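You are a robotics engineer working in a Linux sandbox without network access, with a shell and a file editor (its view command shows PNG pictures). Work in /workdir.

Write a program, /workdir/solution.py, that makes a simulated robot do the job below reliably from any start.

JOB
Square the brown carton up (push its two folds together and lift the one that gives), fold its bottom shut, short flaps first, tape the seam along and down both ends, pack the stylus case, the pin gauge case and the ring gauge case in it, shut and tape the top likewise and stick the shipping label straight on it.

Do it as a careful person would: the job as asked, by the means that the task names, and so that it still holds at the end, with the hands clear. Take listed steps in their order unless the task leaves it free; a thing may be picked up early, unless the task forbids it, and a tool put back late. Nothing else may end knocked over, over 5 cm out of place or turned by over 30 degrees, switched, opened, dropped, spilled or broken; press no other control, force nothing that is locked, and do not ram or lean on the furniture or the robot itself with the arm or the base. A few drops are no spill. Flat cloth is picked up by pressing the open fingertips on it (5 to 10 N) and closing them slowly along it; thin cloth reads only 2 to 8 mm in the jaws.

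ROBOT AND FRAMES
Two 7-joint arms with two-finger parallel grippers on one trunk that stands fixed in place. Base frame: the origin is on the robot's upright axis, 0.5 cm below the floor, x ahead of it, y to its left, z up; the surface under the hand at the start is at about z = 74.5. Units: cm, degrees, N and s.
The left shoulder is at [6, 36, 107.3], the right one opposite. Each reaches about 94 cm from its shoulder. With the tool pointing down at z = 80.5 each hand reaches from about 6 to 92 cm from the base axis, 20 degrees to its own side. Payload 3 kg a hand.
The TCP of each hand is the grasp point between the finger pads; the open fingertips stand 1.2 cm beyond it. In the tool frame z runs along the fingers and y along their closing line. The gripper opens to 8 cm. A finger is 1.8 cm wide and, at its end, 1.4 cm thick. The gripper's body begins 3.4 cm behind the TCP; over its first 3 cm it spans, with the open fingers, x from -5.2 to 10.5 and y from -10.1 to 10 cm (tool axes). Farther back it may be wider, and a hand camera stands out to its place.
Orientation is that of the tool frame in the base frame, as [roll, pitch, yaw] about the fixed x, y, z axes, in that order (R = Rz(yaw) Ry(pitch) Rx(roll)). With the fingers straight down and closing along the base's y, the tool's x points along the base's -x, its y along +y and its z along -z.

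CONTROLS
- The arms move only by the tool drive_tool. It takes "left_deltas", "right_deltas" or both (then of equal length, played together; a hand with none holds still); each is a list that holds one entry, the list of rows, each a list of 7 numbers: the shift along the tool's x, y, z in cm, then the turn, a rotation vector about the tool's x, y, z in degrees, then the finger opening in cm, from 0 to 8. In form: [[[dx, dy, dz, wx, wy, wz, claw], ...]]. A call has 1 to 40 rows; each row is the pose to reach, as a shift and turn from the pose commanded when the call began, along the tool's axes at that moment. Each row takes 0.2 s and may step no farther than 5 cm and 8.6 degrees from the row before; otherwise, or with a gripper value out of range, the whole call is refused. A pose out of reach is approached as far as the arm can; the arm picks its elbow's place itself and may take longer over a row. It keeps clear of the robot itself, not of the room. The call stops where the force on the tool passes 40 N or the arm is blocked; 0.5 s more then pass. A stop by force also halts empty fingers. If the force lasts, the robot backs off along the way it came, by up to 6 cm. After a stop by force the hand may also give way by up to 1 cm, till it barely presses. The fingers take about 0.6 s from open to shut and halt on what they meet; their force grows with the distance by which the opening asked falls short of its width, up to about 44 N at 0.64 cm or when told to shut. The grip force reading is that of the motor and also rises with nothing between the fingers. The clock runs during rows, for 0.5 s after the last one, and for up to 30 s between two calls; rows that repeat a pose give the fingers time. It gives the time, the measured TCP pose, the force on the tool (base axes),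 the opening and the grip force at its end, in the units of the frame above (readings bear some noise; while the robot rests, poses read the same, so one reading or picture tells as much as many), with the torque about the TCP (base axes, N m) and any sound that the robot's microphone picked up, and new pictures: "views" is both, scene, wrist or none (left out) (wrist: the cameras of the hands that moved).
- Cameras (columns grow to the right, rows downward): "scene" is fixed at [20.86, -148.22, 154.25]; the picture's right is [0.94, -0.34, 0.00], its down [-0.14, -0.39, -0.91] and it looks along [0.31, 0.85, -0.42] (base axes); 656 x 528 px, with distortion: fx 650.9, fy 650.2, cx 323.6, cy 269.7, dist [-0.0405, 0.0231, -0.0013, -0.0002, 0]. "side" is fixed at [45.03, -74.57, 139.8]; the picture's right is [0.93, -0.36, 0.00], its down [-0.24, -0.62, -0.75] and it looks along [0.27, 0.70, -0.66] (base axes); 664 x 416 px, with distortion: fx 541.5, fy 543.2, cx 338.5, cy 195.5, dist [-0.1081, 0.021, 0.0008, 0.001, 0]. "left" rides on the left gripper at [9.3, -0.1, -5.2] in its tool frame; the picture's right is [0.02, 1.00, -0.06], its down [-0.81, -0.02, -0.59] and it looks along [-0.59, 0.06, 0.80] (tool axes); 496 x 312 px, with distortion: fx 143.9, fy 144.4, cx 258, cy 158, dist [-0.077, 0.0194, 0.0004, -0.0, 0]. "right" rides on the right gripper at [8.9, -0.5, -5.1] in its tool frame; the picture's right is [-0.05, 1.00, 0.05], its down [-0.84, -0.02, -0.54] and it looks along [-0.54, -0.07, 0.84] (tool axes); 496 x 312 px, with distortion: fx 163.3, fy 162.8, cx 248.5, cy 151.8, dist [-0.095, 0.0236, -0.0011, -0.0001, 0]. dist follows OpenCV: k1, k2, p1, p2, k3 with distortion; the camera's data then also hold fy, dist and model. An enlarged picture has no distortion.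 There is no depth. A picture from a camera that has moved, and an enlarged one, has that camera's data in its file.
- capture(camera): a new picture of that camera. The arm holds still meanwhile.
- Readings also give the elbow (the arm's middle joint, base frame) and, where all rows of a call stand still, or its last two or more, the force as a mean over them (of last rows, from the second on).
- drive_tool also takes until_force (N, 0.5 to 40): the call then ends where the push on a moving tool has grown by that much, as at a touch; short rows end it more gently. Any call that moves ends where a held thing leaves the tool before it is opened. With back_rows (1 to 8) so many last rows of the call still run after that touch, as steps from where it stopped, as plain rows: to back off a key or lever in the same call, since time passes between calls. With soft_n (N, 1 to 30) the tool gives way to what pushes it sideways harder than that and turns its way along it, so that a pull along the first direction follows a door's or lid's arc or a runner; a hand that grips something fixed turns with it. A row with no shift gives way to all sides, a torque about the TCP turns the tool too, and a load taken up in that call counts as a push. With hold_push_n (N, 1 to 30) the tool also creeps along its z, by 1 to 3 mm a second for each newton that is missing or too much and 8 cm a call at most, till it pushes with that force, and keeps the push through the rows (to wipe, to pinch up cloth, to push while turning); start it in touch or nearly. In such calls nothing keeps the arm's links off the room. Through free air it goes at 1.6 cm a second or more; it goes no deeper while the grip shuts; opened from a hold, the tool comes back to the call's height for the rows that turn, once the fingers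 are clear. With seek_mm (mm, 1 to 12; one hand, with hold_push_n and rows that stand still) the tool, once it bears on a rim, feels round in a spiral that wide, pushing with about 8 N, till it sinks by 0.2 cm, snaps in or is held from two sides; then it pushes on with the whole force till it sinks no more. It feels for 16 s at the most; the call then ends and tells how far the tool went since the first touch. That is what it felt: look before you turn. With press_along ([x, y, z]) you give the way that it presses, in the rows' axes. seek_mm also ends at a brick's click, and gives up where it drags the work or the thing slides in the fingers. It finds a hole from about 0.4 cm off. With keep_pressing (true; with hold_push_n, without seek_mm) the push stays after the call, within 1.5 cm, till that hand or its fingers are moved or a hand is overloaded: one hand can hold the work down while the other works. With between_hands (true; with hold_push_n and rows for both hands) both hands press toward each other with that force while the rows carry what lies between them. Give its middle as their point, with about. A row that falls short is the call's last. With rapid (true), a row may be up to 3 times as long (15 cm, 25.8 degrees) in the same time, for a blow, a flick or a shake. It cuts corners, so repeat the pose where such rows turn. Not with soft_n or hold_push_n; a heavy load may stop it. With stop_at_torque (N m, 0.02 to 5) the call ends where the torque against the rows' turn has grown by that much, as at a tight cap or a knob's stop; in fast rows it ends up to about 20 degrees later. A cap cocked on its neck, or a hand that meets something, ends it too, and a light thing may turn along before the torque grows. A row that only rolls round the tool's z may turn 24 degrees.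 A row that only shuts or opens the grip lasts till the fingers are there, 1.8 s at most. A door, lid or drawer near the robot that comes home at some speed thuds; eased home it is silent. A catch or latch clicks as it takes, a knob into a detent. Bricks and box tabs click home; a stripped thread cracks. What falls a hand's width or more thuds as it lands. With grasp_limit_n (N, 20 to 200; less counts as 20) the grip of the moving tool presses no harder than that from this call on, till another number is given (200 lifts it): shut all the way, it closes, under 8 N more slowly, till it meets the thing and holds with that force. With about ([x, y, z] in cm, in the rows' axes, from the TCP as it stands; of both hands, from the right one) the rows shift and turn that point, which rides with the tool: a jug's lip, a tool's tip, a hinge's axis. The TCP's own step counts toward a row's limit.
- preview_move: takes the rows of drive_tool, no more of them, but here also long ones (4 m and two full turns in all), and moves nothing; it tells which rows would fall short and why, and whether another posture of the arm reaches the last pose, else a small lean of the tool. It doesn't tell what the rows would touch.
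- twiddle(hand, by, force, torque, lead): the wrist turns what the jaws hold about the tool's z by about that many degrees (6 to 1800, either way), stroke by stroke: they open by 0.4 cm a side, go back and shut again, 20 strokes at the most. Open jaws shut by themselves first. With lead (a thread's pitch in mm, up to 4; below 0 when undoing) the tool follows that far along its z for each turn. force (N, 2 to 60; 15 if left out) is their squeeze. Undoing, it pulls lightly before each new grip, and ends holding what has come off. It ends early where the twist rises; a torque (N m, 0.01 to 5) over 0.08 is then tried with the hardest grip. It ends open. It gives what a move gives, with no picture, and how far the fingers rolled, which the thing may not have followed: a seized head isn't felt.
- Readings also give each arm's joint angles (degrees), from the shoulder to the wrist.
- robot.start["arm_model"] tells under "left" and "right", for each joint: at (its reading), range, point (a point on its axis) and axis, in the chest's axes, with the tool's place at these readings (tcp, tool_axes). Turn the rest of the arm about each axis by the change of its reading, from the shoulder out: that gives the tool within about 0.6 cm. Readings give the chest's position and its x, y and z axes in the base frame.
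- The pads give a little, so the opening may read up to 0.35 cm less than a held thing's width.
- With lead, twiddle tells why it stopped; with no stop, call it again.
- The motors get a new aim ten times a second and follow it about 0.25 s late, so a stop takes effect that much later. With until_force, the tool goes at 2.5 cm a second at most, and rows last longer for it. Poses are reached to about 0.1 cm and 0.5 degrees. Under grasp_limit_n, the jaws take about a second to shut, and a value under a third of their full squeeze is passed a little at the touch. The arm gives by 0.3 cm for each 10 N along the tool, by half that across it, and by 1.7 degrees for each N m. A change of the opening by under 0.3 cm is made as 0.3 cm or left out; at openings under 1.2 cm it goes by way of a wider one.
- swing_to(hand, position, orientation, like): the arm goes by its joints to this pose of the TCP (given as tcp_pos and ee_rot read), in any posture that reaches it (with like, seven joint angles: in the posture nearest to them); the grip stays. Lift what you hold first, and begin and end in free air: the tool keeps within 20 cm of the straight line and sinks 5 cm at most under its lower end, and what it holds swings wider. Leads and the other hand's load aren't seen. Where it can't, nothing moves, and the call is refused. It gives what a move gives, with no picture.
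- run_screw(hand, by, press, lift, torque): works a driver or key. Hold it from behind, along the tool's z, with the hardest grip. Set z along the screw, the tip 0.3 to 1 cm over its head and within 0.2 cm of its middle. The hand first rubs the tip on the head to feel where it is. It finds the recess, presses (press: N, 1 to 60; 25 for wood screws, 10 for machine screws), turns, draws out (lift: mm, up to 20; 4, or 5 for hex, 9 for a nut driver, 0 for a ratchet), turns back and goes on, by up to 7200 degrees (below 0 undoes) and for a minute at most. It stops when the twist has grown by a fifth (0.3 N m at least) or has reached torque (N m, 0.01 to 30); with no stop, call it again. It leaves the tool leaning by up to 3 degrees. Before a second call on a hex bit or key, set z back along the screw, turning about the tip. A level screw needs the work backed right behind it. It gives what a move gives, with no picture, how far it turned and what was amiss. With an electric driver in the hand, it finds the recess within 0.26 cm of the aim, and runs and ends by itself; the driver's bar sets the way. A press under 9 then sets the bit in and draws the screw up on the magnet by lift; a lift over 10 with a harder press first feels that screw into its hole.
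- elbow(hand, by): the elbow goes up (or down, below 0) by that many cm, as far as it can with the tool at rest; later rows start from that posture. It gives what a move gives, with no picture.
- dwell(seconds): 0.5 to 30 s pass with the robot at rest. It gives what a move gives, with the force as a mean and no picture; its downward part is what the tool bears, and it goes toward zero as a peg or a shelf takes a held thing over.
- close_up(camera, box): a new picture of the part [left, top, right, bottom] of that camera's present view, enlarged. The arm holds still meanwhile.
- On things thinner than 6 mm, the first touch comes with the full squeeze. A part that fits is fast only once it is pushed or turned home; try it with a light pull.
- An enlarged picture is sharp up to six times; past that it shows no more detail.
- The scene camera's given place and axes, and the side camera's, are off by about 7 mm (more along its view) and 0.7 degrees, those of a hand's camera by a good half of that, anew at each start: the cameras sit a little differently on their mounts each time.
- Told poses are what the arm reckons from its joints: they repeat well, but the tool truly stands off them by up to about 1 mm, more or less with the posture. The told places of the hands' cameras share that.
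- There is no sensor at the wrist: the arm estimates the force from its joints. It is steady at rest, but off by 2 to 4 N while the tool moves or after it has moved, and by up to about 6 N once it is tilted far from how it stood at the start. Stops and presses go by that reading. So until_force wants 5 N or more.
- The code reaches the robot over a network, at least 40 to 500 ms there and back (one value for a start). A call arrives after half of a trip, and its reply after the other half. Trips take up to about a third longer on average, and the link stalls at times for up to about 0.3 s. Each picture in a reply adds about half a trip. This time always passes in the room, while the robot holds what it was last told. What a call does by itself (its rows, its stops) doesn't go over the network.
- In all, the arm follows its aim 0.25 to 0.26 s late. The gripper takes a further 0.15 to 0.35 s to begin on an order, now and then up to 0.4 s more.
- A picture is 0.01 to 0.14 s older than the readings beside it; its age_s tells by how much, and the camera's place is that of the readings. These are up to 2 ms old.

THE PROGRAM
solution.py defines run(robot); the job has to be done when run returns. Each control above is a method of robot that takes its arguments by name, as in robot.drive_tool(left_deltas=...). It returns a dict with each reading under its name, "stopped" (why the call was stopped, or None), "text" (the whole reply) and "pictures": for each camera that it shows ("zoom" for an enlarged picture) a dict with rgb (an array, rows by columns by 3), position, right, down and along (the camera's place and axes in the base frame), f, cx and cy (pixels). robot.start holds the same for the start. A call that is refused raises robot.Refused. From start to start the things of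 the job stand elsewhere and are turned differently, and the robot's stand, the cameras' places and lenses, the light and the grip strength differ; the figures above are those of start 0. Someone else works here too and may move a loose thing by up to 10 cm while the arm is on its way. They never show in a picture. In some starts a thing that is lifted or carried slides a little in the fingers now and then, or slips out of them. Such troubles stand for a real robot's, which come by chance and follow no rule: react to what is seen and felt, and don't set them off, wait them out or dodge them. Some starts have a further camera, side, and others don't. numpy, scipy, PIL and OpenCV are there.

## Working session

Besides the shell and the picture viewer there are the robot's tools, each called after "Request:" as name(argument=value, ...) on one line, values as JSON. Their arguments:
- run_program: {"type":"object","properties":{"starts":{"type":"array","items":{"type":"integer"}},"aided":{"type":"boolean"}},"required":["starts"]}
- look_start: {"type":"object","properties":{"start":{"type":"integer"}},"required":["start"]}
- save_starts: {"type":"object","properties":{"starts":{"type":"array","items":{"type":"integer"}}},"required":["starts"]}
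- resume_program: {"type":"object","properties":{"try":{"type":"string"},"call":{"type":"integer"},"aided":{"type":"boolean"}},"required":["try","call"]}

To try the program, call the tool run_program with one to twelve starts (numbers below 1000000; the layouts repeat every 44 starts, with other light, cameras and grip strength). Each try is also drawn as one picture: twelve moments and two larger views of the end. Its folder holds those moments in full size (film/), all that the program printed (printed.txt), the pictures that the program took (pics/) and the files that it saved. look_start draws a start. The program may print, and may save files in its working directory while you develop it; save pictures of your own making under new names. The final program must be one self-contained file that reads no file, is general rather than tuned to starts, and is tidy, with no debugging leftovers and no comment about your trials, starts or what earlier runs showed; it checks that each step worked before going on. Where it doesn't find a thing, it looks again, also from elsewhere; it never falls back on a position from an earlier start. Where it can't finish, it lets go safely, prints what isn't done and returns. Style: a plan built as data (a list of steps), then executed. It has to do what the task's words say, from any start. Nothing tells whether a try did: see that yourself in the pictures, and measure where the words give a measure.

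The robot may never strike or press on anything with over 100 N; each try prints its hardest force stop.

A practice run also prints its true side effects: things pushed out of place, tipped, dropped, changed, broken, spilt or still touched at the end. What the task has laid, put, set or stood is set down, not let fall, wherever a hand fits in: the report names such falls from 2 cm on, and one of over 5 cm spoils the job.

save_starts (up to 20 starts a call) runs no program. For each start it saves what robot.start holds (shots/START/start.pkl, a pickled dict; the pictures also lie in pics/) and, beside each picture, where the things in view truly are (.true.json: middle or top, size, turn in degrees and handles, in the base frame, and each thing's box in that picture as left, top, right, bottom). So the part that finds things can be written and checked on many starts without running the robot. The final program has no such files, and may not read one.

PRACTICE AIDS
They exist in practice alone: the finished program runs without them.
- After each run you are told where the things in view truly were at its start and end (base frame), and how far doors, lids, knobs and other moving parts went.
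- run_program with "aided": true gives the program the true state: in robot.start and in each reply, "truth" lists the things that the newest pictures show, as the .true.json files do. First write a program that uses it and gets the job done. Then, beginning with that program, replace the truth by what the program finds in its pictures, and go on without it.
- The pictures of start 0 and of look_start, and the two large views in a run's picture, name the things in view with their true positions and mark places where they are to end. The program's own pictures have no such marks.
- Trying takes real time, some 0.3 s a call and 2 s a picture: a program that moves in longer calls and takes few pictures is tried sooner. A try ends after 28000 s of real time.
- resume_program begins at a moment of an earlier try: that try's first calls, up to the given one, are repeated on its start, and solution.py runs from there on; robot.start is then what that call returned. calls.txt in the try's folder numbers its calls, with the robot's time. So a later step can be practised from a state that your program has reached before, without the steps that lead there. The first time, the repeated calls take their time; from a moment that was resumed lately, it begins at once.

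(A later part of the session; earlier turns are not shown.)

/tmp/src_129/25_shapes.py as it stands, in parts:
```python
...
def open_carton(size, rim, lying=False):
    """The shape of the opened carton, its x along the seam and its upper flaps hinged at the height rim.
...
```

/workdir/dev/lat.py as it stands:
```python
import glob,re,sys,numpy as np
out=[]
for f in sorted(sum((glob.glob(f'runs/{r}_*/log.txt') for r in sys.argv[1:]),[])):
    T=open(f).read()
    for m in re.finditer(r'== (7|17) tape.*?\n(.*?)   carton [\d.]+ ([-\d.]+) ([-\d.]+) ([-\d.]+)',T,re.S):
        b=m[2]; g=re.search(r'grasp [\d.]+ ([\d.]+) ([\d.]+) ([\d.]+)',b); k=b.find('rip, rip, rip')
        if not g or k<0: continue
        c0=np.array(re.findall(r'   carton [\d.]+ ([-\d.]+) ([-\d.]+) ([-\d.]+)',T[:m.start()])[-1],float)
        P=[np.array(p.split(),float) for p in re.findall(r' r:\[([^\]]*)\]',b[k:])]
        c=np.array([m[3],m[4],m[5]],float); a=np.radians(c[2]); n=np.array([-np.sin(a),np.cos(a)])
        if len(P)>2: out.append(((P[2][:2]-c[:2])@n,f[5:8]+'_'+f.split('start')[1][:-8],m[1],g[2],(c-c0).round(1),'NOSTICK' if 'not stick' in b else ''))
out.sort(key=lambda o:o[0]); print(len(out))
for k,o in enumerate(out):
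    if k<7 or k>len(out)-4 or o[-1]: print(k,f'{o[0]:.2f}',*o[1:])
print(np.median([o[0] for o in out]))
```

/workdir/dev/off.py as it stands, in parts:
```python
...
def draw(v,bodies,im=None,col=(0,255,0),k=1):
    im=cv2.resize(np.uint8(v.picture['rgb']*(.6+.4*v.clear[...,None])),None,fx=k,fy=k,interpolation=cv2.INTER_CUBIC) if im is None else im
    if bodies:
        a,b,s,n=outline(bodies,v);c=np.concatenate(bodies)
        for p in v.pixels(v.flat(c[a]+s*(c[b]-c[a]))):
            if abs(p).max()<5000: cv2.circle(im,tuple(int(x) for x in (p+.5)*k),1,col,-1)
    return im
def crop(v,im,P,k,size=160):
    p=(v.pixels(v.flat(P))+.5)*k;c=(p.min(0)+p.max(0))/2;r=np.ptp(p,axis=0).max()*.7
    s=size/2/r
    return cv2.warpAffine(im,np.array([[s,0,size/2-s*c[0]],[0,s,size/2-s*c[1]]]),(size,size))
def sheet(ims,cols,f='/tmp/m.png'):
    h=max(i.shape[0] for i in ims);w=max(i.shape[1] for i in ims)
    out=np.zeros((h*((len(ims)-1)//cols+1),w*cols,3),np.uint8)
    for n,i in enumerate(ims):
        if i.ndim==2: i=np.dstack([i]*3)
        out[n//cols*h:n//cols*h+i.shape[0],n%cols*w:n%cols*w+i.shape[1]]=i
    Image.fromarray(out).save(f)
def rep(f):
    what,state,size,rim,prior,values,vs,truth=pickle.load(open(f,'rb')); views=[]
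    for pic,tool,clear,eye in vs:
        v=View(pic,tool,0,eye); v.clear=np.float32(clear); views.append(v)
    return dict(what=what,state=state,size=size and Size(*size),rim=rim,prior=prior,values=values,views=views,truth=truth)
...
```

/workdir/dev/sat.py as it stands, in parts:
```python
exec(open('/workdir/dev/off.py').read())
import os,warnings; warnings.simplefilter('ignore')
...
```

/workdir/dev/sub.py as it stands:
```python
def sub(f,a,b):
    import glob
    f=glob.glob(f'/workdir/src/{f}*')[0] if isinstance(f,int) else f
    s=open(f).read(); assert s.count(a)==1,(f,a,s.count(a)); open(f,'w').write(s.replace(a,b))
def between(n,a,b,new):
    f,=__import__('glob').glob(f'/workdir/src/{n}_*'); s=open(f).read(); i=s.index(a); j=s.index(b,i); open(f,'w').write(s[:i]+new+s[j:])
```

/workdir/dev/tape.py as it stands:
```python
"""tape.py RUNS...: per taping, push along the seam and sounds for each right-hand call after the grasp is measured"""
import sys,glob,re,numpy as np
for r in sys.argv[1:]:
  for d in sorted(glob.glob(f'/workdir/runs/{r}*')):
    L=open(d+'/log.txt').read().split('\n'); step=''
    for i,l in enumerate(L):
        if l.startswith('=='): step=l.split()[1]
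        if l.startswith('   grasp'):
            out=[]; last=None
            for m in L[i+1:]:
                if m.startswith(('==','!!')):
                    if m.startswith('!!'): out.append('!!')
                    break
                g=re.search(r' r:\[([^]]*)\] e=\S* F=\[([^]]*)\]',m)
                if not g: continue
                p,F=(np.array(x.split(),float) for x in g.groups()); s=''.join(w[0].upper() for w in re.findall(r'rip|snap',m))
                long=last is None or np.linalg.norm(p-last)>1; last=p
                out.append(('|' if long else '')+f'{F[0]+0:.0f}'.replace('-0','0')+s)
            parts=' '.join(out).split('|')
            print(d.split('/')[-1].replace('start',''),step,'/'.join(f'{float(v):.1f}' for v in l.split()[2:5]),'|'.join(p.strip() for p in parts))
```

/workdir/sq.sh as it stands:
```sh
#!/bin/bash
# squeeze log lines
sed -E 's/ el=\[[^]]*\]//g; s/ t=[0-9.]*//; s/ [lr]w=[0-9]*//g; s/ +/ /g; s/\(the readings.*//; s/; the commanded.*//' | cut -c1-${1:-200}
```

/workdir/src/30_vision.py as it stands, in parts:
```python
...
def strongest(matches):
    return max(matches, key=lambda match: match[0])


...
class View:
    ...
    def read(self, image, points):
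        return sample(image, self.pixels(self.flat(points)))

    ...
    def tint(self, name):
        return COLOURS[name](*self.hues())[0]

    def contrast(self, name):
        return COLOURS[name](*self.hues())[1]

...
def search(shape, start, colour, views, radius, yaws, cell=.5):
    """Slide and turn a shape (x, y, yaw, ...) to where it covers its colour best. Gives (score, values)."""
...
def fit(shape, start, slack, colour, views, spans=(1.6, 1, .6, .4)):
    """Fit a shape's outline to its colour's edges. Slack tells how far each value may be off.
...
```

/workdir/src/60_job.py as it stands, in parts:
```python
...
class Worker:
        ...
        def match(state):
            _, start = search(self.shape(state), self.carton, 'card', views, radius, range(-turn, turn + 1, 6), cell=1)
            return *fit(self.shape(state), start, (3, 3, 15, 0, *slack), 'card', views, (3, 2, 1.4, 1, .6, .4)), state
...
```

View /tmp/m.png

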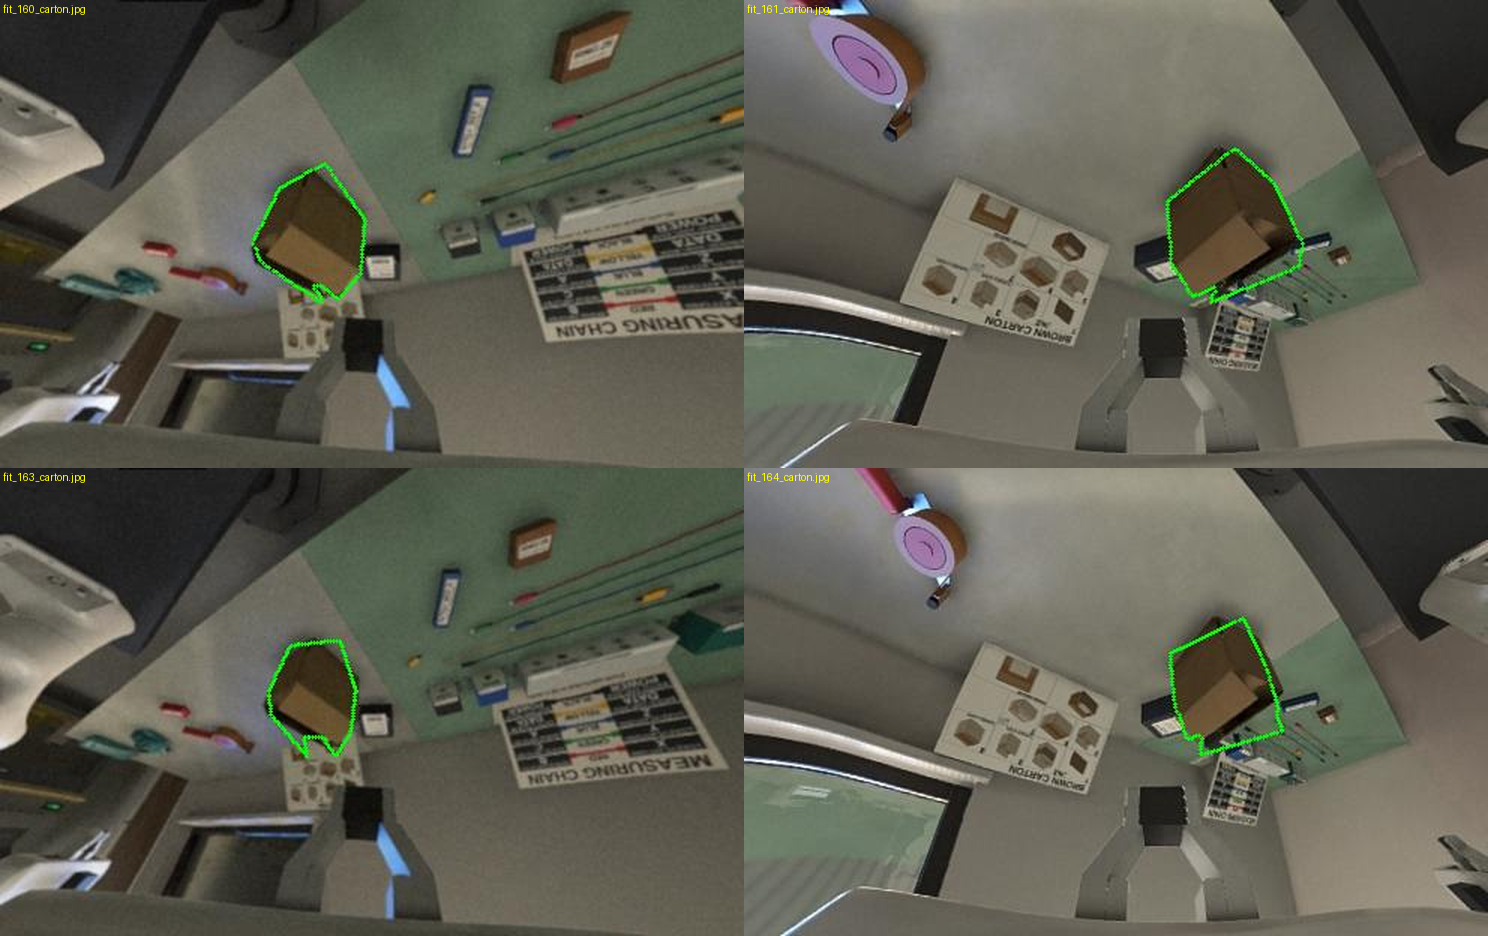

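```bash
cd /workdir && cat > /tmp/t1.py <<'E'
exec(open('/workdir/dev/off.py').read())
for n in (161,164,168,176):
    r=rep(f'/workdir/runs/130_start113/rep_{n}_carton.pkl')
    shape=open_carton(r['size'],r['rim']); views=r['views']
    print(n,r['prior'],r['size'],r['rim'])
    t=time.time()
    s,start=search(shape,r['prior'],'card',views,12,range(-36,37,6),cell=1); print(' search',round(s,2),start,round(time.time()-t,2))
    t=time.time()
    print(' from search',fit(shape,start,(3,3,15,0,3,0,20),'card',views,(3,2,1.4,1,.6,.4)),round(time.time()-t,2))
    print(' from prior',fit(shape,r['prior'],(3,3,15,0,3,0,20),'card',views,(3,2,1.4,1,.6,.4)))
    p=r['prior'].copy();p[6]=48
    s,start=search(shape,p,'card',views,12,range(-36,37,6),cell=1); print(' search 48',round(s,2),start)
    print(' from search',fit(shape,start,(3,3,15,0,3,0,20),'card',views,(3,2,1.4,1,.6,.4)))
    sup,v=fit(shape,p,(3,3,15,0,3,0,20),'card',views,(3,2,1.4,1,.6,.4));print(' from prior 48',sup,v)
    if n==161:
        ims=[]
        for w in views:
            P=np.concatenate(shape(v))
            ims+=[crop(w,draw(w,shape(v),k=4),P,4,400),crop(w,cv2.resize(np.uint8(255*w.tint('card')),None,fx=4,fy=4),P,4,400),crop(w,cv2.resize(np.uint8(np.clip(60+250*w.contrast('card'),0,255)),None,fx=4,fy=4),P,4,400)]
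            print(w.eye)
        sheet(ims,3)
E
python3 /tmp/t1.py
```

```text
161 [53.49  1.71  5.33 74.95 88.   85.   33.  ] Size(length=np.float64(18.92425947754962), width=np.float64(13.824259477549596), height=np.float64(10.21709493727739)) 17.32922467605219
 search 0.51 [ 54.49   2.71 -24.67  74.95  88.    85.    33.  ] 0.06
 from search (np.float64(0.37668161434977576), array([53.77,  2.89, -7.37, 74.95, 92.19, 85.  , 42.27])) 0.03
 from prior (np.float64(0.820627802690583), array([53.85,  1.65,  5.83, 74.95, 89.08, 85.  , 49.71]))
 search 48 0.65 [53.49  1.71  5.33 74.95 88.   85.   48.  ]
 from search (np.float64(0.820627802690583), array([53.85,  1.65,  5.83, 74.95, 89.09, 85.  , 49.75]))
 from prior 48 0.820627802690583 [53.85  1.65  5.83 74.95 89.09 85.   49.75]
{'mount': array([ 0.26, -0.17,  0.27,  0.03, -0.12,  0.24]), 'cast': array([0.06, 0.02], dtype=float32), 'gain': np.float32(1.0)}
{'mount': array([-0.19, -0.08, -0.01,  0.08,  0.28,  0.2 ]), 'cast': array([0.13, 0.04], dtype=float32), 'gain': np.float32(1.0599504)}
164 [53.49  1.71  5.33 74.95 88.   85.   33.  ] Size(length=np.float64(18.92425947754962), width=np.float64(13.824259477549596), height=np.float64(10.21709493727739)) 17.32922467605219
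 search 0.6 [ 54.49   2.71 -30.67  74.95  88.    85.    33.  ] 0.06
 from search (np.float64(0.20647773279352227), array([ 54.14,   2.51, -23.65,  74.95,  87.87,  85.  ,  25.97])) 0.03
 from prior (np.float64(0.7786885245901639), array([53.85,  1.6 ,  5.61, 74.95, 89.01, 85.  , 49.9 ]))
 search 48 0.73 [53.49  1.71  5.33 74.95 88.   85.   48.  ]
 from search (np.float64(0.7786885245901639), array([53.85,  1.6 ,  5.61, 74.95, 89.01, 85.  , 49.93]))
 from prior 48 0.7786885245901639 [53.85  1.6   5.61 74.95 89.01 85.   49.93]
168 [53.49  1.71  5.33 74.95 88.   85.   33.  ] Size(length=np.float64(18.92425947754962), width=np.float64(13.824259477549596), height=np.float64(10.21709493727739)) 17.32922467605219
 search 0.61 [ 54.49   2.71 -30.67  74.95  88.    85.    33.  ] 0.05
 from search (np.float64(0.14342629482071714), array([ 54.05,   2.11, -27.68,  74.95,  87.97,  85.  ,  30.58])) 0.03
 from prior (np.float64(0.7736625514403292), array([53.85,  1.6 ,  5.89, 74.95, 89.1 , 85.  , 50.36]))
 search 48 0.71 [53.49  1.71  5.33 74.95 88.   85.   48.  ]
 from search (np.float64(0.7695473251028807), array([53.85,  1.6 ,  5.89, 74.95, 89.1 , 85.  , 50.37]))
 from prior 48 0.7695473251028807 [53.85  1.6   5.89 74.95 89.1  85.   50.37]
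176 [53.49  1.71  5.33 74.95 88.   85.   33.  ] Size(length=np.float64(18.92425947754962), width=np.float64(13.824259477549596), height=np.float64(10.21709493727739)) 17.32922467605219
 search 0.51 [ 54.49   2.71 -24.67  74.95  88.    85.    33.  ] 0.06
 from search (np.float64(0.5765765765765766), array([53.87,  2.06,  2.74, 74.95, 89.47, 85.  , 46.77])) 0.03
 from prior (np.float64(0.8333333333333334), array([53.84,  1.68,  5.87, 74.95, 89.01, 85.  , 49.5 ]))
 search 48 0.66 [53.49  1.71  5.33 74.95 88.   85.   48.  ]
 from search (np.float64(0.8333333333333334), array([53.84,  1.67,  5.88, 74.95, 89.01, 85.  , 49.53]))
 from prior 48 0.8333333333333334 [53.84  1.67  5.88 74.95 89.01 85.   49.53]
```

View /tmp/m.png

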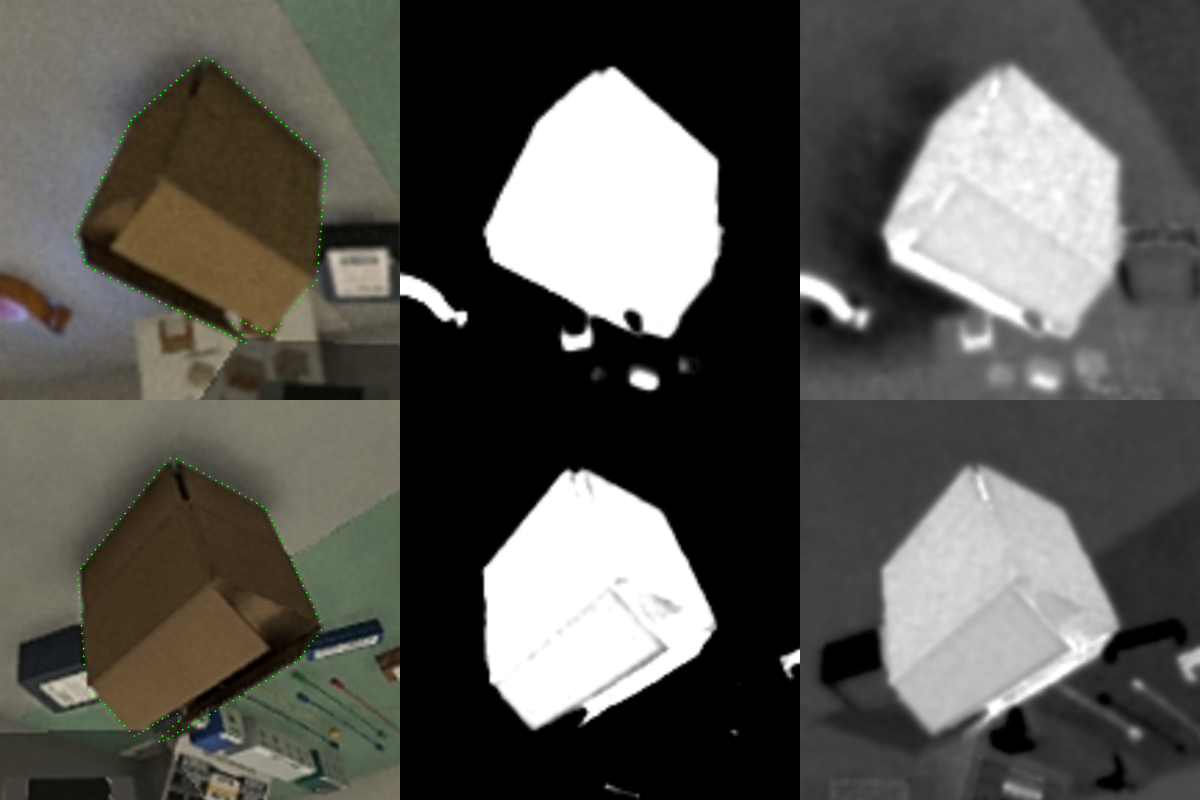

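```bash
cd /workdir && cat > /tmp/e.py <<'E'
exec(open('dev/sub.py').read())
between(60,"        def match(state):\n            _, start","        for back, radius, turn, enough",'''        def match(state):
            shape, guesses = self.shape(state), np.unique(self.carton + np.outer((-.7, 0, .7), (0, 0, 0, 0, *slack)), axis=0)
            starts = [self.carton] + [search(shape, guess, 'card', views, radius, range(-turn, turn + 1, 6), 1)[1] for guess in guesses]
            return *strongest(fit(shape, start, (3, 3, 15, 0, *slack), 'card', views, (3, 2, 1.4, 1, .6, .4)) for start in starts), state
''')
E
cat dev/sub.py; cp -r src /tmp/src_130; python3 /tmp/e.py; grep -n -A22 "def watch" src/60_job.py; python3 dev/tape.py 130 | cut -c1-200; python3 dev/lat.py 130 | cut -c1-200
```

```text
def sub(f,a,b):
    import glob
    f=glob.glob(f'/workdir/src/{f}*')[0] if isinstance(f,int) else f
    s=open(f).read(); assert s.count(a)==1,(f,a,s.count(a)); open(f,'w').write(s.replace(a,b))
def between(n,a,b,new):
    f,=__import__('glob').glob(f'/workdir/src/{n}_*'); s=open(f).read(); i=s.index(a); j=s.index(b,i); open(f,'w').write(s[:i]+new+s[j:])
118:    def watch(self, slack=(0, 0, 0), states=()):
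119-        """Step back and see how the carton and the things stand now.
120-
121-        Slack is for the carton's corners and flaps, and states are others that it may have got into."""
122-        def match(state):
123-            shape, guesses = self.shape(state), np.unique(self.carton + np.outer((-.7, 0, .7), (0, 0, 0, 0, *slack)), axis=0)
124-            starts = [self.carton] + [search(shape, guess, 'card', views, radius, range(-turn, turn + 1, 6), 1)[1] for guess in guesses]
125-            return *strongest(fit(shape, start, (3, 3, 15, 0, *slack), 'card', views, (3, 2, 1.4, 1, .6, .4)) for start in starts), state
126-        for back, radius, turn, enough in ((0, 12, 36, .5), (1, 20, 36, .45), (1.5, 32, 90, .37)):
127-            self.rest()
128-            if back:
129-                self.rig.move({hand: shifted(self.rig.aim[hand], np.multiply([-3, 4 * SIDE[hand], 7], back)) for hand in HANDS})
130-            views = [self.rig.look(hand) for hand in HANDS]
131-            support, values, state = strongest(map(match, (self.state, *states)))
132-            self.report('carton', support, values, self.shape(state), views)
133-            if support > enough:
134-                self.carton, self.state = values, state
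135-                return self.review(views)
136-        raise Failed('the carton does not stand as it should')
137-
138-    def report(self, *_):
139-        pass
140-
130_103 7 4.5/2.4/17.5 |0 0 2 4 5R|4|3RRR|0R 0 0R -1|0RRRR|0|-2 -2 -2 -6 -4R|-4R|-8S|0
130_103 17 4.5/2.5/17.7 |0 1 3 4 4R|3 3RR|1R 0 0|2RRRR|0|0 -1 -1 -4 -5 -5 -4 -6|-6RSRR|-9|0S
130_104 7 4.5/2.7/8.4 |2 3 5 6R|9R|2R 3 2 3 3R 2|0RRRR|1|2 2 1 -1R|-2RR|-4S|2
130_104 17 4.7/2.6/7.9 |3 2 5 8R|9R|4R 4 4R 4 3|1RRRR|4|2 4 1 -1R|-3RR|-3S|2
130_110 7 4.9/2.4/9.1 |4 4 7R|8R|4 4 4 5 3R|4RRRR|3|3 3 2R|0RR|-2S|2
130_110 17 6.0/2.6/10.4 |3 4 6 8R|8SRR|9R 8 8 9 8 9R 9 8 9 9 9 !!
130_110 17 5.0/2.4/7.8 |3 4 6 8R|9R|4R 3 4 4R 3|2RRRR|5|4 3 5 2 -2R|-1RRSR|-1RS|2
130_111 7 4.9/2.6/8.8 |-4 -4 -3 -1R|2RR|-4 -4 -5 -5 -5 -5R -5|-4RR|-4S|-5 -3 -4 -3 -5 -7R|-12|-8|-10RR|-14RRS|-4 !!
130_111 7 5.0/2.9/9.3 |-3 -4 -1 1R|2RR|-2 -5 -3 -3 -3R -4|-4RR|-4S|-2 -6 -4 -5 -4 -4 -9R|-14|-4|-7 !!
130_111 7 5.2/3.0/8.5 |-4 -3 -2 2R|2R|-5R -4 -5 -6 -4R -4 -4|-5RRR|-4|-4 -4 -4 -6 -4 -6R|-18|-5|-5RR|-12RS|-4
130_111 17 4.9/2.7/8.6 |-5 -4 -3 -1R|3R|-5R -4 -4 -4 -4R -4|-5RR|-5S|-5 -7 -5 -4 -4 -8R|-17|-4R|-12RS|-4 !!
130_111 17 4.9/2.8/9.5 |-5 -6 0 0R|3R|-5R -3 -4 -4 -6R -6|-4RRS|-6|-5 -5 -5 -6 -5 -6 -6R|-15|-4R|-11RS|-1 !!
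130_111 17 4.9/2.5/7.7 |-3 -3 -1R|2R|-4R -5 -6R|-5RRRR|-4|-3 -5 -5 -6 -9R|-13RRSR|-13SRSRSRSR|-5
130_112 7 4.9/2.5/6.8 |-1 0 3 6R|6R|-1R -1 -2 -1R -2|1RRRR|-2|-2 -2 -2 -6R|-5RR|-10S|-2
130_112 17 4.9/2.5/7.7 |0 -1 0 3R|5R|0R 0 0R -1 -1|0RRRR|-1|0 -1 -6R|-7RR|-10S|-2
130_114 7 4.6/2.5/16.8 |1 2 4 5R|7RR|2 2 2 2R 2|0RRRR|3|2 1 2 -2R|-2R|-1S|2
130_114 17 4.5/2.6/16.1 |2 2 4 5R|5RR|2 3 2 2R 1|2RRRR|1|1 0 1 -2 -2R|-2RSR|0S|2
130_115 7 4.8/2.5/8.5 |2 4 4R|5R|2R 2 2R 1 1|-2RRRR|2|1 0 0 -2 -4R|-3RR|-8S|0
130_115 17 4.8/2.6/8.6 |0 1 5R|4R|1 1 1 1R 0|4RRRR|2|2 1 -6R|-6RRSR|-5SRS|0
130_116 7 4.7/2.5/8.9 |2 4 5 5R|7RR|2R 1 2 1R 0|3RRRR|2|1 0 -2R|-2RR|-4S|0
130_116 17 4.7/2.5/9.5 |3 1 6R|6R|3 2 2 1R 1|4RRRR|2|2 1 -2R|-3RR|-5SRSRS|0
130_117 7 4.7/2.4/8.2 |5 7 8 10R|11R|5 5 5 4R 5|2RRRR|5|6 6 6 3 -1R|-1RR|-1S|4
130_117 17 4.8/2.5/8.0 |5 6 10 11R|11R|5 5 5 5R 5|3RRRR|6|6 6 5 3 0R|0RR|-1S|4
130_118 7 4.7/2.4/9.4 |2 1 5 6R|7R|2R 2 2 2R 1|-1RRRR|1|2 2 2 -1R|-4RR|-7S|0
130_118 17 4.6/2.4/8.8 !!
130_118 17 4.7/2.4/8.8 |1 2 3 6R|8R|1 1 1R 1|3RRRR|1|2 1 1 -4R|-7RRSR|-6S|1
130_91 7 4.7/2.5/9.1 |2 3 7R|7R|1R 0 0 0 -1R|0RRRR|2|1 0 -1 -6R|-3RR|-7S|1
130_91 17 5.1/2.5/9.2 |2 2 3 7R|9R|2 2 1 2R 0|4RRRR|1|1 -2 -2 -8R|-8RR|-7SRSRSRSR|1
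20
0 -0.73 130_114 17 2.57 [-0.2  0.3 -2.5] 
1 -0.68 130_112 17 2.47 [-0.3  0.5 -2.3] 
2 -0.61 130_91 17 2.50 [-0.1  0.4 -2.2] 
3 0.08 130_104 17 2.57 [ 0.1  0.2 -1. ] 
4 0.10 130_116 7 2.50 [ 0.1  0.2 -1.1] 
5 0.13 130_114 7 2.53 [-0.  -0.  -1.4] 
6 0.14 130_110 7 2.42 [-0.3  0.2 -1.1] 
17 1.90 130_112 7 2.46 [ 0.4 -0.2  1.8] 
18 2.70 130_115 17 2.57 [-0.3 -0.6  2.9] 
19 2.74 130_116 17 2.53 [-0.1 -0.6  3.1] 
0.6074843702327022
```

```bash
cd /workdir && cat src/20_rig.py && grep -n -A62 "^def roll_tape" src/45_ways.py
```

```text
# ---------------------------------------------------------------- the robot

FINGERTIP, CAMERA = 1.2, np.array([9, 0, -5])
SHOULDER = {hand: np.array([6, 36 * SIDE[hand], 107.3]) for hand in HANDS}
POSTURE = [0., 0., 0., 120., 0., 60., 0.]
SINKING = 11  # cm/s at most, so that a hand never comes down hard on anything


def stretch(hand, tools):
    """How far the wrist is from the shoulder, for one tool pose or many."""
    along = tools[..., :3, 2]
    arm = tools[..., :3, 3] - 20.7 * along - SHOULDER[hand]
    return np.hypot((arm * along).sum(-1), np.linalg.norm(np.cross(arm, along), axis=-1) - 8.8)


def within(hand, T, longest):
    """A pose, drawn toward the shoulder until the arm is stretched no farther than that."""
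    options = np.array([shifted(T, -by * heading(bearing(T[:3, 3] - SHOULDER[hand]))) for by in range(30)])
    return options[np.maximum(stretch(hand, options), longest).argmin()]


def rows(start, way):
    """A list of (pose, opening) as the rows that the robot takes."""
    steps = [(inverse(start) @ T, opening) for T, opening in way]
    return [[[float(v) for v in (*D[:3, 3], *Rotation.from_matrix(D[:3, :3]).as_rotvec(degrees=True), opening)]
             for D, opening in steps]]


class Rig:
    """The two hands and their cameras, driven by poses."""

    def __init__(self, robot):
        self.robot, self.reading, self.heard = robot, robot.start, ''
        self.aim = {hand: self.tool(hand) for hand in HANDS}
        self.claw = {hand: 8. for hand in HANDS}
        self.eyes = {hand: {'mount': np.zeros(6)} for hand in HANDS}

    def tool(self, hand):
        turn = Rotation.from_euler('xyz', self.reading[hand + '_ee_rot'], degrees=True)
        return pose(self.reading[hand + '_tcp_pos'], turn.as_matrix())

    def force(self, hand):
        return np.array(self.reading[hand + '_contact_force'])

    def squeeze(self):
        """How hard the hands press toward each other."""
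        return (self.force(LEFT) - self.force(RIGHT)) @ unit((self.tool(LEFT) - self.tool(RIGHT))[:3, 3]) / 2

    def opening(self, hand):
        return self.reading[hand + '_finger_gap']

    def winding(self, hand):
        """How far the shoulder, the upper arm and the forearm are turned."""
        return np.abs(self.reading[hand + '_joint angles'])[[0, 2, 4]]

    def sounds(self):
        """What has been heard since this was last asked."""
        heard, self.heard = self.heard, ''
        return heard

    def call(self, control, **arguments):
        try:
            reply = getattr(self.robot, control)(**arguments)
        except self.robot.Refused as refusal:
            raise Refusal(f'{control} was refused: {refusal}') from None
        if 'left_tcp_pos' in reply:
            self.reading = reply
            self.heard += ' '.join(line for line in reply['text'].splitlines() if line.startswith('heard'))
        return reply

    def move(self, ways, speed=20, spin=42, **options):
        """Lead the hands in step through their stations, each a pose or (pose, opening).

        Speed is in cm/s and spin in degrees/s. Tells whether a touch that was asked for ended the move."""
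        ways = {hand: way if isinstance(way, list) else [way] for hand, way in ways.items()}
        paths = {hand: [(self.aim[hand], self.claw[hand])] for hand in ways}
        for k in range(max(map(len, ways.values()))):
            legs = {}
            for hand, way in ways.items():
                start, opening = paths[hand][-1]
                goal = way[min(k, len(way) - 1)]
                legs[hand] = (start, *goal) if isinstance(goal, tuple) else (start, goal, opening)
            seconds = max(np.divide((*apart(start, goal), start[2, 3] - goal[2, 3]), (speed, spin, SINKING)).max()
                          for start, goal, _ in legs.values())
            count = max(int(np.ceil(seconds / .2)), 1)
            for hand, (start, goal, opening) in legs.items():
                paths[hand] += [(blend(start, goal, (n + 1) / count), opening) for n in range(count)]
        return self.follow({hand: path[1:] for hand, path in paths.items()}, options, jolts=.9 + (speed < 8))

    def follow(self, paths, options, jolts):
        """Play rows call by call, going on after so many jolts: card that snaps into place can stop a slow move."""
        while all(paths.values()):
            count = min([40] + [k for hand, path in paths.items() for k, (T, _) in enumerate(path[:40])
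                                if apart(self.aim[hand], T)[1] > 165])
            try:
                if self.drive({hand: path[:count] for hand, path in paths.items()}, options):
                    return True
            except Jolt as jolt:
                jolts -= .2 if isinstance(jolt, FalseAlarm) else 1
                misses = np.max([[sum(apart(self.aim[hand], T)) for T, _ in path[:count]] for hand, path in paths.items()], 0)
                if jolts < 0 or misses.min() > 4:
                    raise
                return self.follow({hand: path[misses.argmin():] for hand, path in paths.items()}, options, jolts)
            paths = {hand: path[count - 1:] if path[count:] else [] for hand, path in paths.items()}
        return False

    def drive(self, paths, options):
        deltas = {hand + '_deltas': rows(self.aim[hand], path) for hand, path in paths.items()}
        reply = self.call('drive_tool', **deltas, **options)
        stopped, short = reply['stopped'], False
        for hand, path in paths.items():
            self.aim[hand], self.claw[hand] = path[-1]
            distance, angle = apart(self.aim[hand], self.tool(hand))
            beyond = f'{hand} hand out of reach' in reply['text']
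            short |= beyond and (distance > 1.2 or angle > 6)
            if stopped or (distance > .35 or angle > 1.5) and (beyond or np.linalg.norm(self.force(hand)) < 4):
                self.aim[hand] = self.tool(hand)
        if stopped and any(f'({hand} hand): the held thing left' in stopped and self.claw[hand] > 2 for hand in paths):
            raise FalseAlarm(stopped)
        if stopped and 'as was asked' not in stopped:
            raise (Jolt if 'passed its limit' in stopped and 'other arm' not in stopped else Failed)(stopped)
        if short and not stopped:
            raise OutOfReach('a pose is out of reach')
        return bool(stopped)

    def shift(self, hand, by, speed=20, **options):
        return self.move({hand: shifted(self.aim[hand], by)}, speed, **options)

    def press(self, hand, way, force, step=.2, sound=None):
        """Creep along a direction until the push has grown by a force or a sound is heard. Gives the shift."""
        idle, known = self.force(hand), len(self.heard)
        for count in range(1, 11):
            self.shift(hand, step * way)
            if (idle - self.force(hand)) @ way > force or sound and sound in self.heard[known:]:
                return count * step * way
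        raise Failed(f'the {hand} hand feels nothing where it should')

    def wait(self, seconds):
        self.call('dwell', seconds=seconds)

    def grip(self, hand, opening, **options):
        self.move({hand: [(self.aim[hand], opening)] * 3}, 1, **options)
        return self.opening(hand)

    def clasp(self, hand, width, **options):
        """Shut the fingers on a hard thing, meeting it in small steps so that they don't strike it."""
        self.move({hand: [(self.aim[hand], width + gap) for gap in np.arange(1.2, -.5, -.32)]}, 1, **options)
        return self.grip(hand, 0)

    def swing(self, hand, T):
        """Go to a pose by the joints, into the arm's easiest posture."""
        self.call('swing_to', hand=hand, position=T[:3, 3].tolist(), like=POSTURE,
                  orientation=Rotation.from_matrix(T[:3, :3]).as_euler('xyz', degrees=True).tolist())
        self.aim[hand] = self.tool(hand)

    def look(self, hand, at=None):
        """A picture of a hand's camera, enlarged round some points if they are given."""
        eye, tool = self.eyes[hand], self.tool(hand)
        if at is None:
            picture = self.call('capture', camera=hand)['pictures'][hand]
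            eye['last'] = View(picture, self.tool(hand), self.opening(hand), eye)
            return eye['last']
        last = eye['last']
        pixels = last.pixels(last.flat(apply(last.tool @ inverse(tool), at)))
        size = np.array(last.clear.shape[::-1])
        half = size * np.clip((np.ptp(pixels, axis=0) / size).max() * .75, 1 / 12, 1 / 2)
        middle = np.clip((pixels.min(0) + pixels.max(0)) / 2, half, size - half)
        box = np.r_[middle - half, middle + half].round().astype(int).tolist()
        return View(self.call('close_up', camera=hand, box=box)['pictures']['zoom'], tool, self.opening(hand), eye)
109:def roll_tape(grasp, x, z, tilt, y=0, lean=0):
110-    """The right hand with the gun upright, or leaning toward its plate, and the middle of its roller at x, y and z."""
111-    turn = rot(X, -lean) @ rot(Y, tilt) @ np.column_stack([-Z, X, -Y])
112-    return pose([x, y, z] - turn @ ROLLER, turn) @ grasp, 0
113-
114-
115-def lay_gun(turn, slope):
116-    """The right hand on the butt of the gun that slopes down to its head; in the frame in which the gun comes to lie."""
117-    return pose(24.5 * X + rot(Y, slope) @ (BUTT - 24.5 * X), rot(Y, -min(.6 * slope, 36)) @ turn)
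118-
119-
120-def tape_course(size, rim):
121-    """The roller's course: in from the right, up half the far wall, along the seam, down half the near wall and out.
122-
123-    It just clears each face; how far it has to be pressed on is felt."""
124-    end, aside = size.length / 2 + .4, -size.width / 2 - 9
125-    far, above, near, low = end + 1.25, rim + 1.5, -end - 2.1, rim - size.height / 2 + .5
126-    return {'in': [(far + 2, 12, 2, aside, 25), (far + 2, 12, 2)],
127-            'start': [(far + 2, low, 2), (far, low, 2)],
128-            'up': [(far, low, 2), (far - .35, rim - .2, 2)],
129-            'onto': [(far - .6, above, -3), (end - 2.6, above, -11)],
130-            'along': [(-end, above, -11)],
131-            'round': [(-end - .7, above, -25), (near + .2, rim + .6, -58, .4), (near, rim - .8, -65, .4)],
132-            'down': [(near, rim - .8, -65, .4), (near, low, -74, .4)],
133-            'cut': [(near, low, tilt, .4) for tilt in (-65, -55, -45, -32)],
134-            'out': [(near - 3, low, -32), (near - 3, 12, -32, aside, 25)]}
135-
136-
137-def steady(size, rim):
138-    """The left hand just over a long flap, leaning so far that the gun passes its camera."""
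139-    return touching(leaning(-Y, 62), np.array([1, size.width / 2 - 1, rim + .3]), -Z), 7
140-
141-
142-def hold_label(tilt):
143-    """The left hand on the label's free end, which is bent up; in the label's frame."""
144-    return pose(-1.9 * X, axes(X * cos(tilt) - Z * sin(tilt), Y)) @ pose(-3.4 * Z)
145-
146-
147-def peel_label(*shifts):
148-    return [shifted(hold_label(35), [along, 0, up]) for along, up in shifts]
149-
150-
151-def label_place(size):
152-    """The label lies along the seam, mostly on the right flap and so near the end that the hand can hang over it."""
153-    return pose([min(9.1 - size.length / 2, 0), 4.9 - size.width / 2, size.height + .15])
154-
155-
156-def lay_label():
157-    """The left hand lets the hanging label down on its far edge and sinks round that edge."""
158-    laid = hold_label(38)
159-    arc = [5.7 * X + np.interp(slope, (12, 35), (10.55, 10.95)) * (Z * sin(slope) - X * cos(slope)) for slope in (49, 40, 30, 20)]
160-    return [(pose(place, laid[:3, :3]), 0) for place in (arc[0] + 3 * Z, *arc, laid[:3, 3])]
161-
162-
163-def pin_label():
164-    """The right hand just over the label's edge, leaning so far that it passes under the left one."""
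165-    return touching(leaning(heading(105), 65), np.array([2.5, -2.7, .3]), -Z), 0
166-
167-
168-def roll_over(size, hand, turn, roll, lift, off):
169-    """The hands astride two opposite corners, while the carton is turned and rolled about that diagonal.
170-
171-    Only the pads hold on the card, and on a corner they touch it however the fingers are tilted."""
```

```bash
cd /workdir && ./gs.sh 130_start111; grep -n "==\|!!\|grasp" /tmp/l.txt | cut -c1-160; cat dev/lat.py; cat gs.sh
```

```text
739
1:== 0 measure the flat carton (call 0)
13:== 1 survey the bench (call 22)
44:== 2 clear room for the work (call 54)
86:== 3 square the carton up (call 91)
115:== 4 stand it bottom up (call 120)
125:== 5 fold the short bottom flaps (call 130)
137:== 6 fold the long bottom flaps (call 142)
167:== 7 tape the bottom (call 173)
172:!! Failed('stopped in row 4 (right hand): the held thing left the tool
175:== 7 tape the bottom (call 186)
180:!! Failed('stopped in row 4 (right hand): the held thing left the tool
183:== 7 tape the bottom (call 198)
188:!! Failed('stopped in row 4 (right hand): the held thing left the tool
191:== 7 tape the bottom (call 210)
215: grasp 0.76 4.89 2.57 8.79 
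253:!! Failed('the tape has not run from end to end') ['tape_seam:1984']
263:== 7 tape the bottom (call 288)
274: grasp 0.74 5.04 2.87 9.27 
308:!! Failed('the tape does not stick') ['tape_seam:1978', 'roll_end:1959']
318:== 7 tape the bottom (call 347)
329: grasp 0.60 5.22 3.01 8.49 
366:== 8 put the tape gun back (call 397)
374:== 9 turn the carton over (call 405)
390:== 10 spread the top flaps (call 427)
409:== 11 pack the stylus case (call 447)
428:== 12 pack the pin gauge case (call 463)
445:== 13 pack the ring gauge case (call 478)
464:== 14 raise the top flaps (call 494)
476:== 15 fold the short top flaps (call 508)
494:== 16 fold the long top flaps (call 526)
527:== 17 tape the top (call 560)
538: grasp 0.73 4.94 2.67 8.63 
574:!! Failed('the tape has not run from end to end') ['tape_seam:1984']
584:== 17 tape the top (call 621)
595: grasp 0.66 4.93 2.82 9.50 
633:!! Failed('the tape has not run from end to end') ['tape_seam:1984']
643:== 17 tape the top (call 684)
659: grasp 0.72 4.93 2.50 7.73 
689:== 18 put the tape gun back (call 733)
697:== 19 peel the label off the feeder (call 741)
717:== 20 stick the label on (call 759)
727:== 21 press the label down (call 768)
737:== 22 take the hands clear (call 777)
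739:== end (call 778)
import glob,re,sys,numpy as np
out=[]
for f in sorted(sum((glob.glob(f'runs/{r}_*/log.txt') for r in sys.argv[1:]),[])):
    T=open(f).read()
    for m in re.finditer(r'== (7|17) tape.*?\n(.*?)   carton [\d.]+ ([-\d.]+) ([-\d.]+) ([-\d.]+)',T,re.S):
        b=m[2]; g=re.search(r'grasp [\d.]+ ([\d.]+) ([\d.]+) ([\d.]+)',b); k=b.find('rip, rip, rip')
        if not g or k<0: continue
        c0=np.array(re.findall(r'   carton [\d.]+ ([-\d.]+) ([-\d.]+) ([-\d.]+)',T[:m.start()])[-1],float)
        P=[np.array(p.split(),float) for p in re.findall(r' r:\[([^\]]*)\]',b[k:])]
        c=np.array([m[3],m[4],m[5]],float); a=np.radians(c[2]); n=np.array([-np.sin(a),np.cos(a)])
        if len(P)>2: out.append(((P[2][:2]-c[:2])@n,f[5:8]+'_'+f.split('start')[1][:-8],m[1],g[2],(c-c0).round(1),'NOSTICK' if 'not stick' in b else ''))
out.sort(key=lambda o:o[0]); print(len(out))
for k,o in enumerate(out):
    if k<7 or k>len(out)-4 or o[-1]: print(k,f'{o[0]:.2f}',*o[1:])
print(np.median([o[0] for o in out]))
#!/bin/bash
# condensed log of a run into /tmp/l.txt
grep -v '^   tape gun [-0-9]' runs/$1/log.txt | grep -v 'g=3.0.*g=3.0' | grep -v 'l:\[ *3[78]\.*[0-9]* *20\.*[0-9]* *11[89]' | sed -E 's/ l:\[[^]]*\] e=[0-9.]* F=\[[^]]*\] g=0.0//; s/e=0\.[0-9]* //g; s/F=\[ *-?[0-5]\.? +-?[0-5]\.? +-?[0-5]\.?\] //g; s/ 7[345]\.[0-9][0-9] / /' | ./sq.sh 150 > /tmp/l.txt; wc -l < /tmp/l.txt
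```

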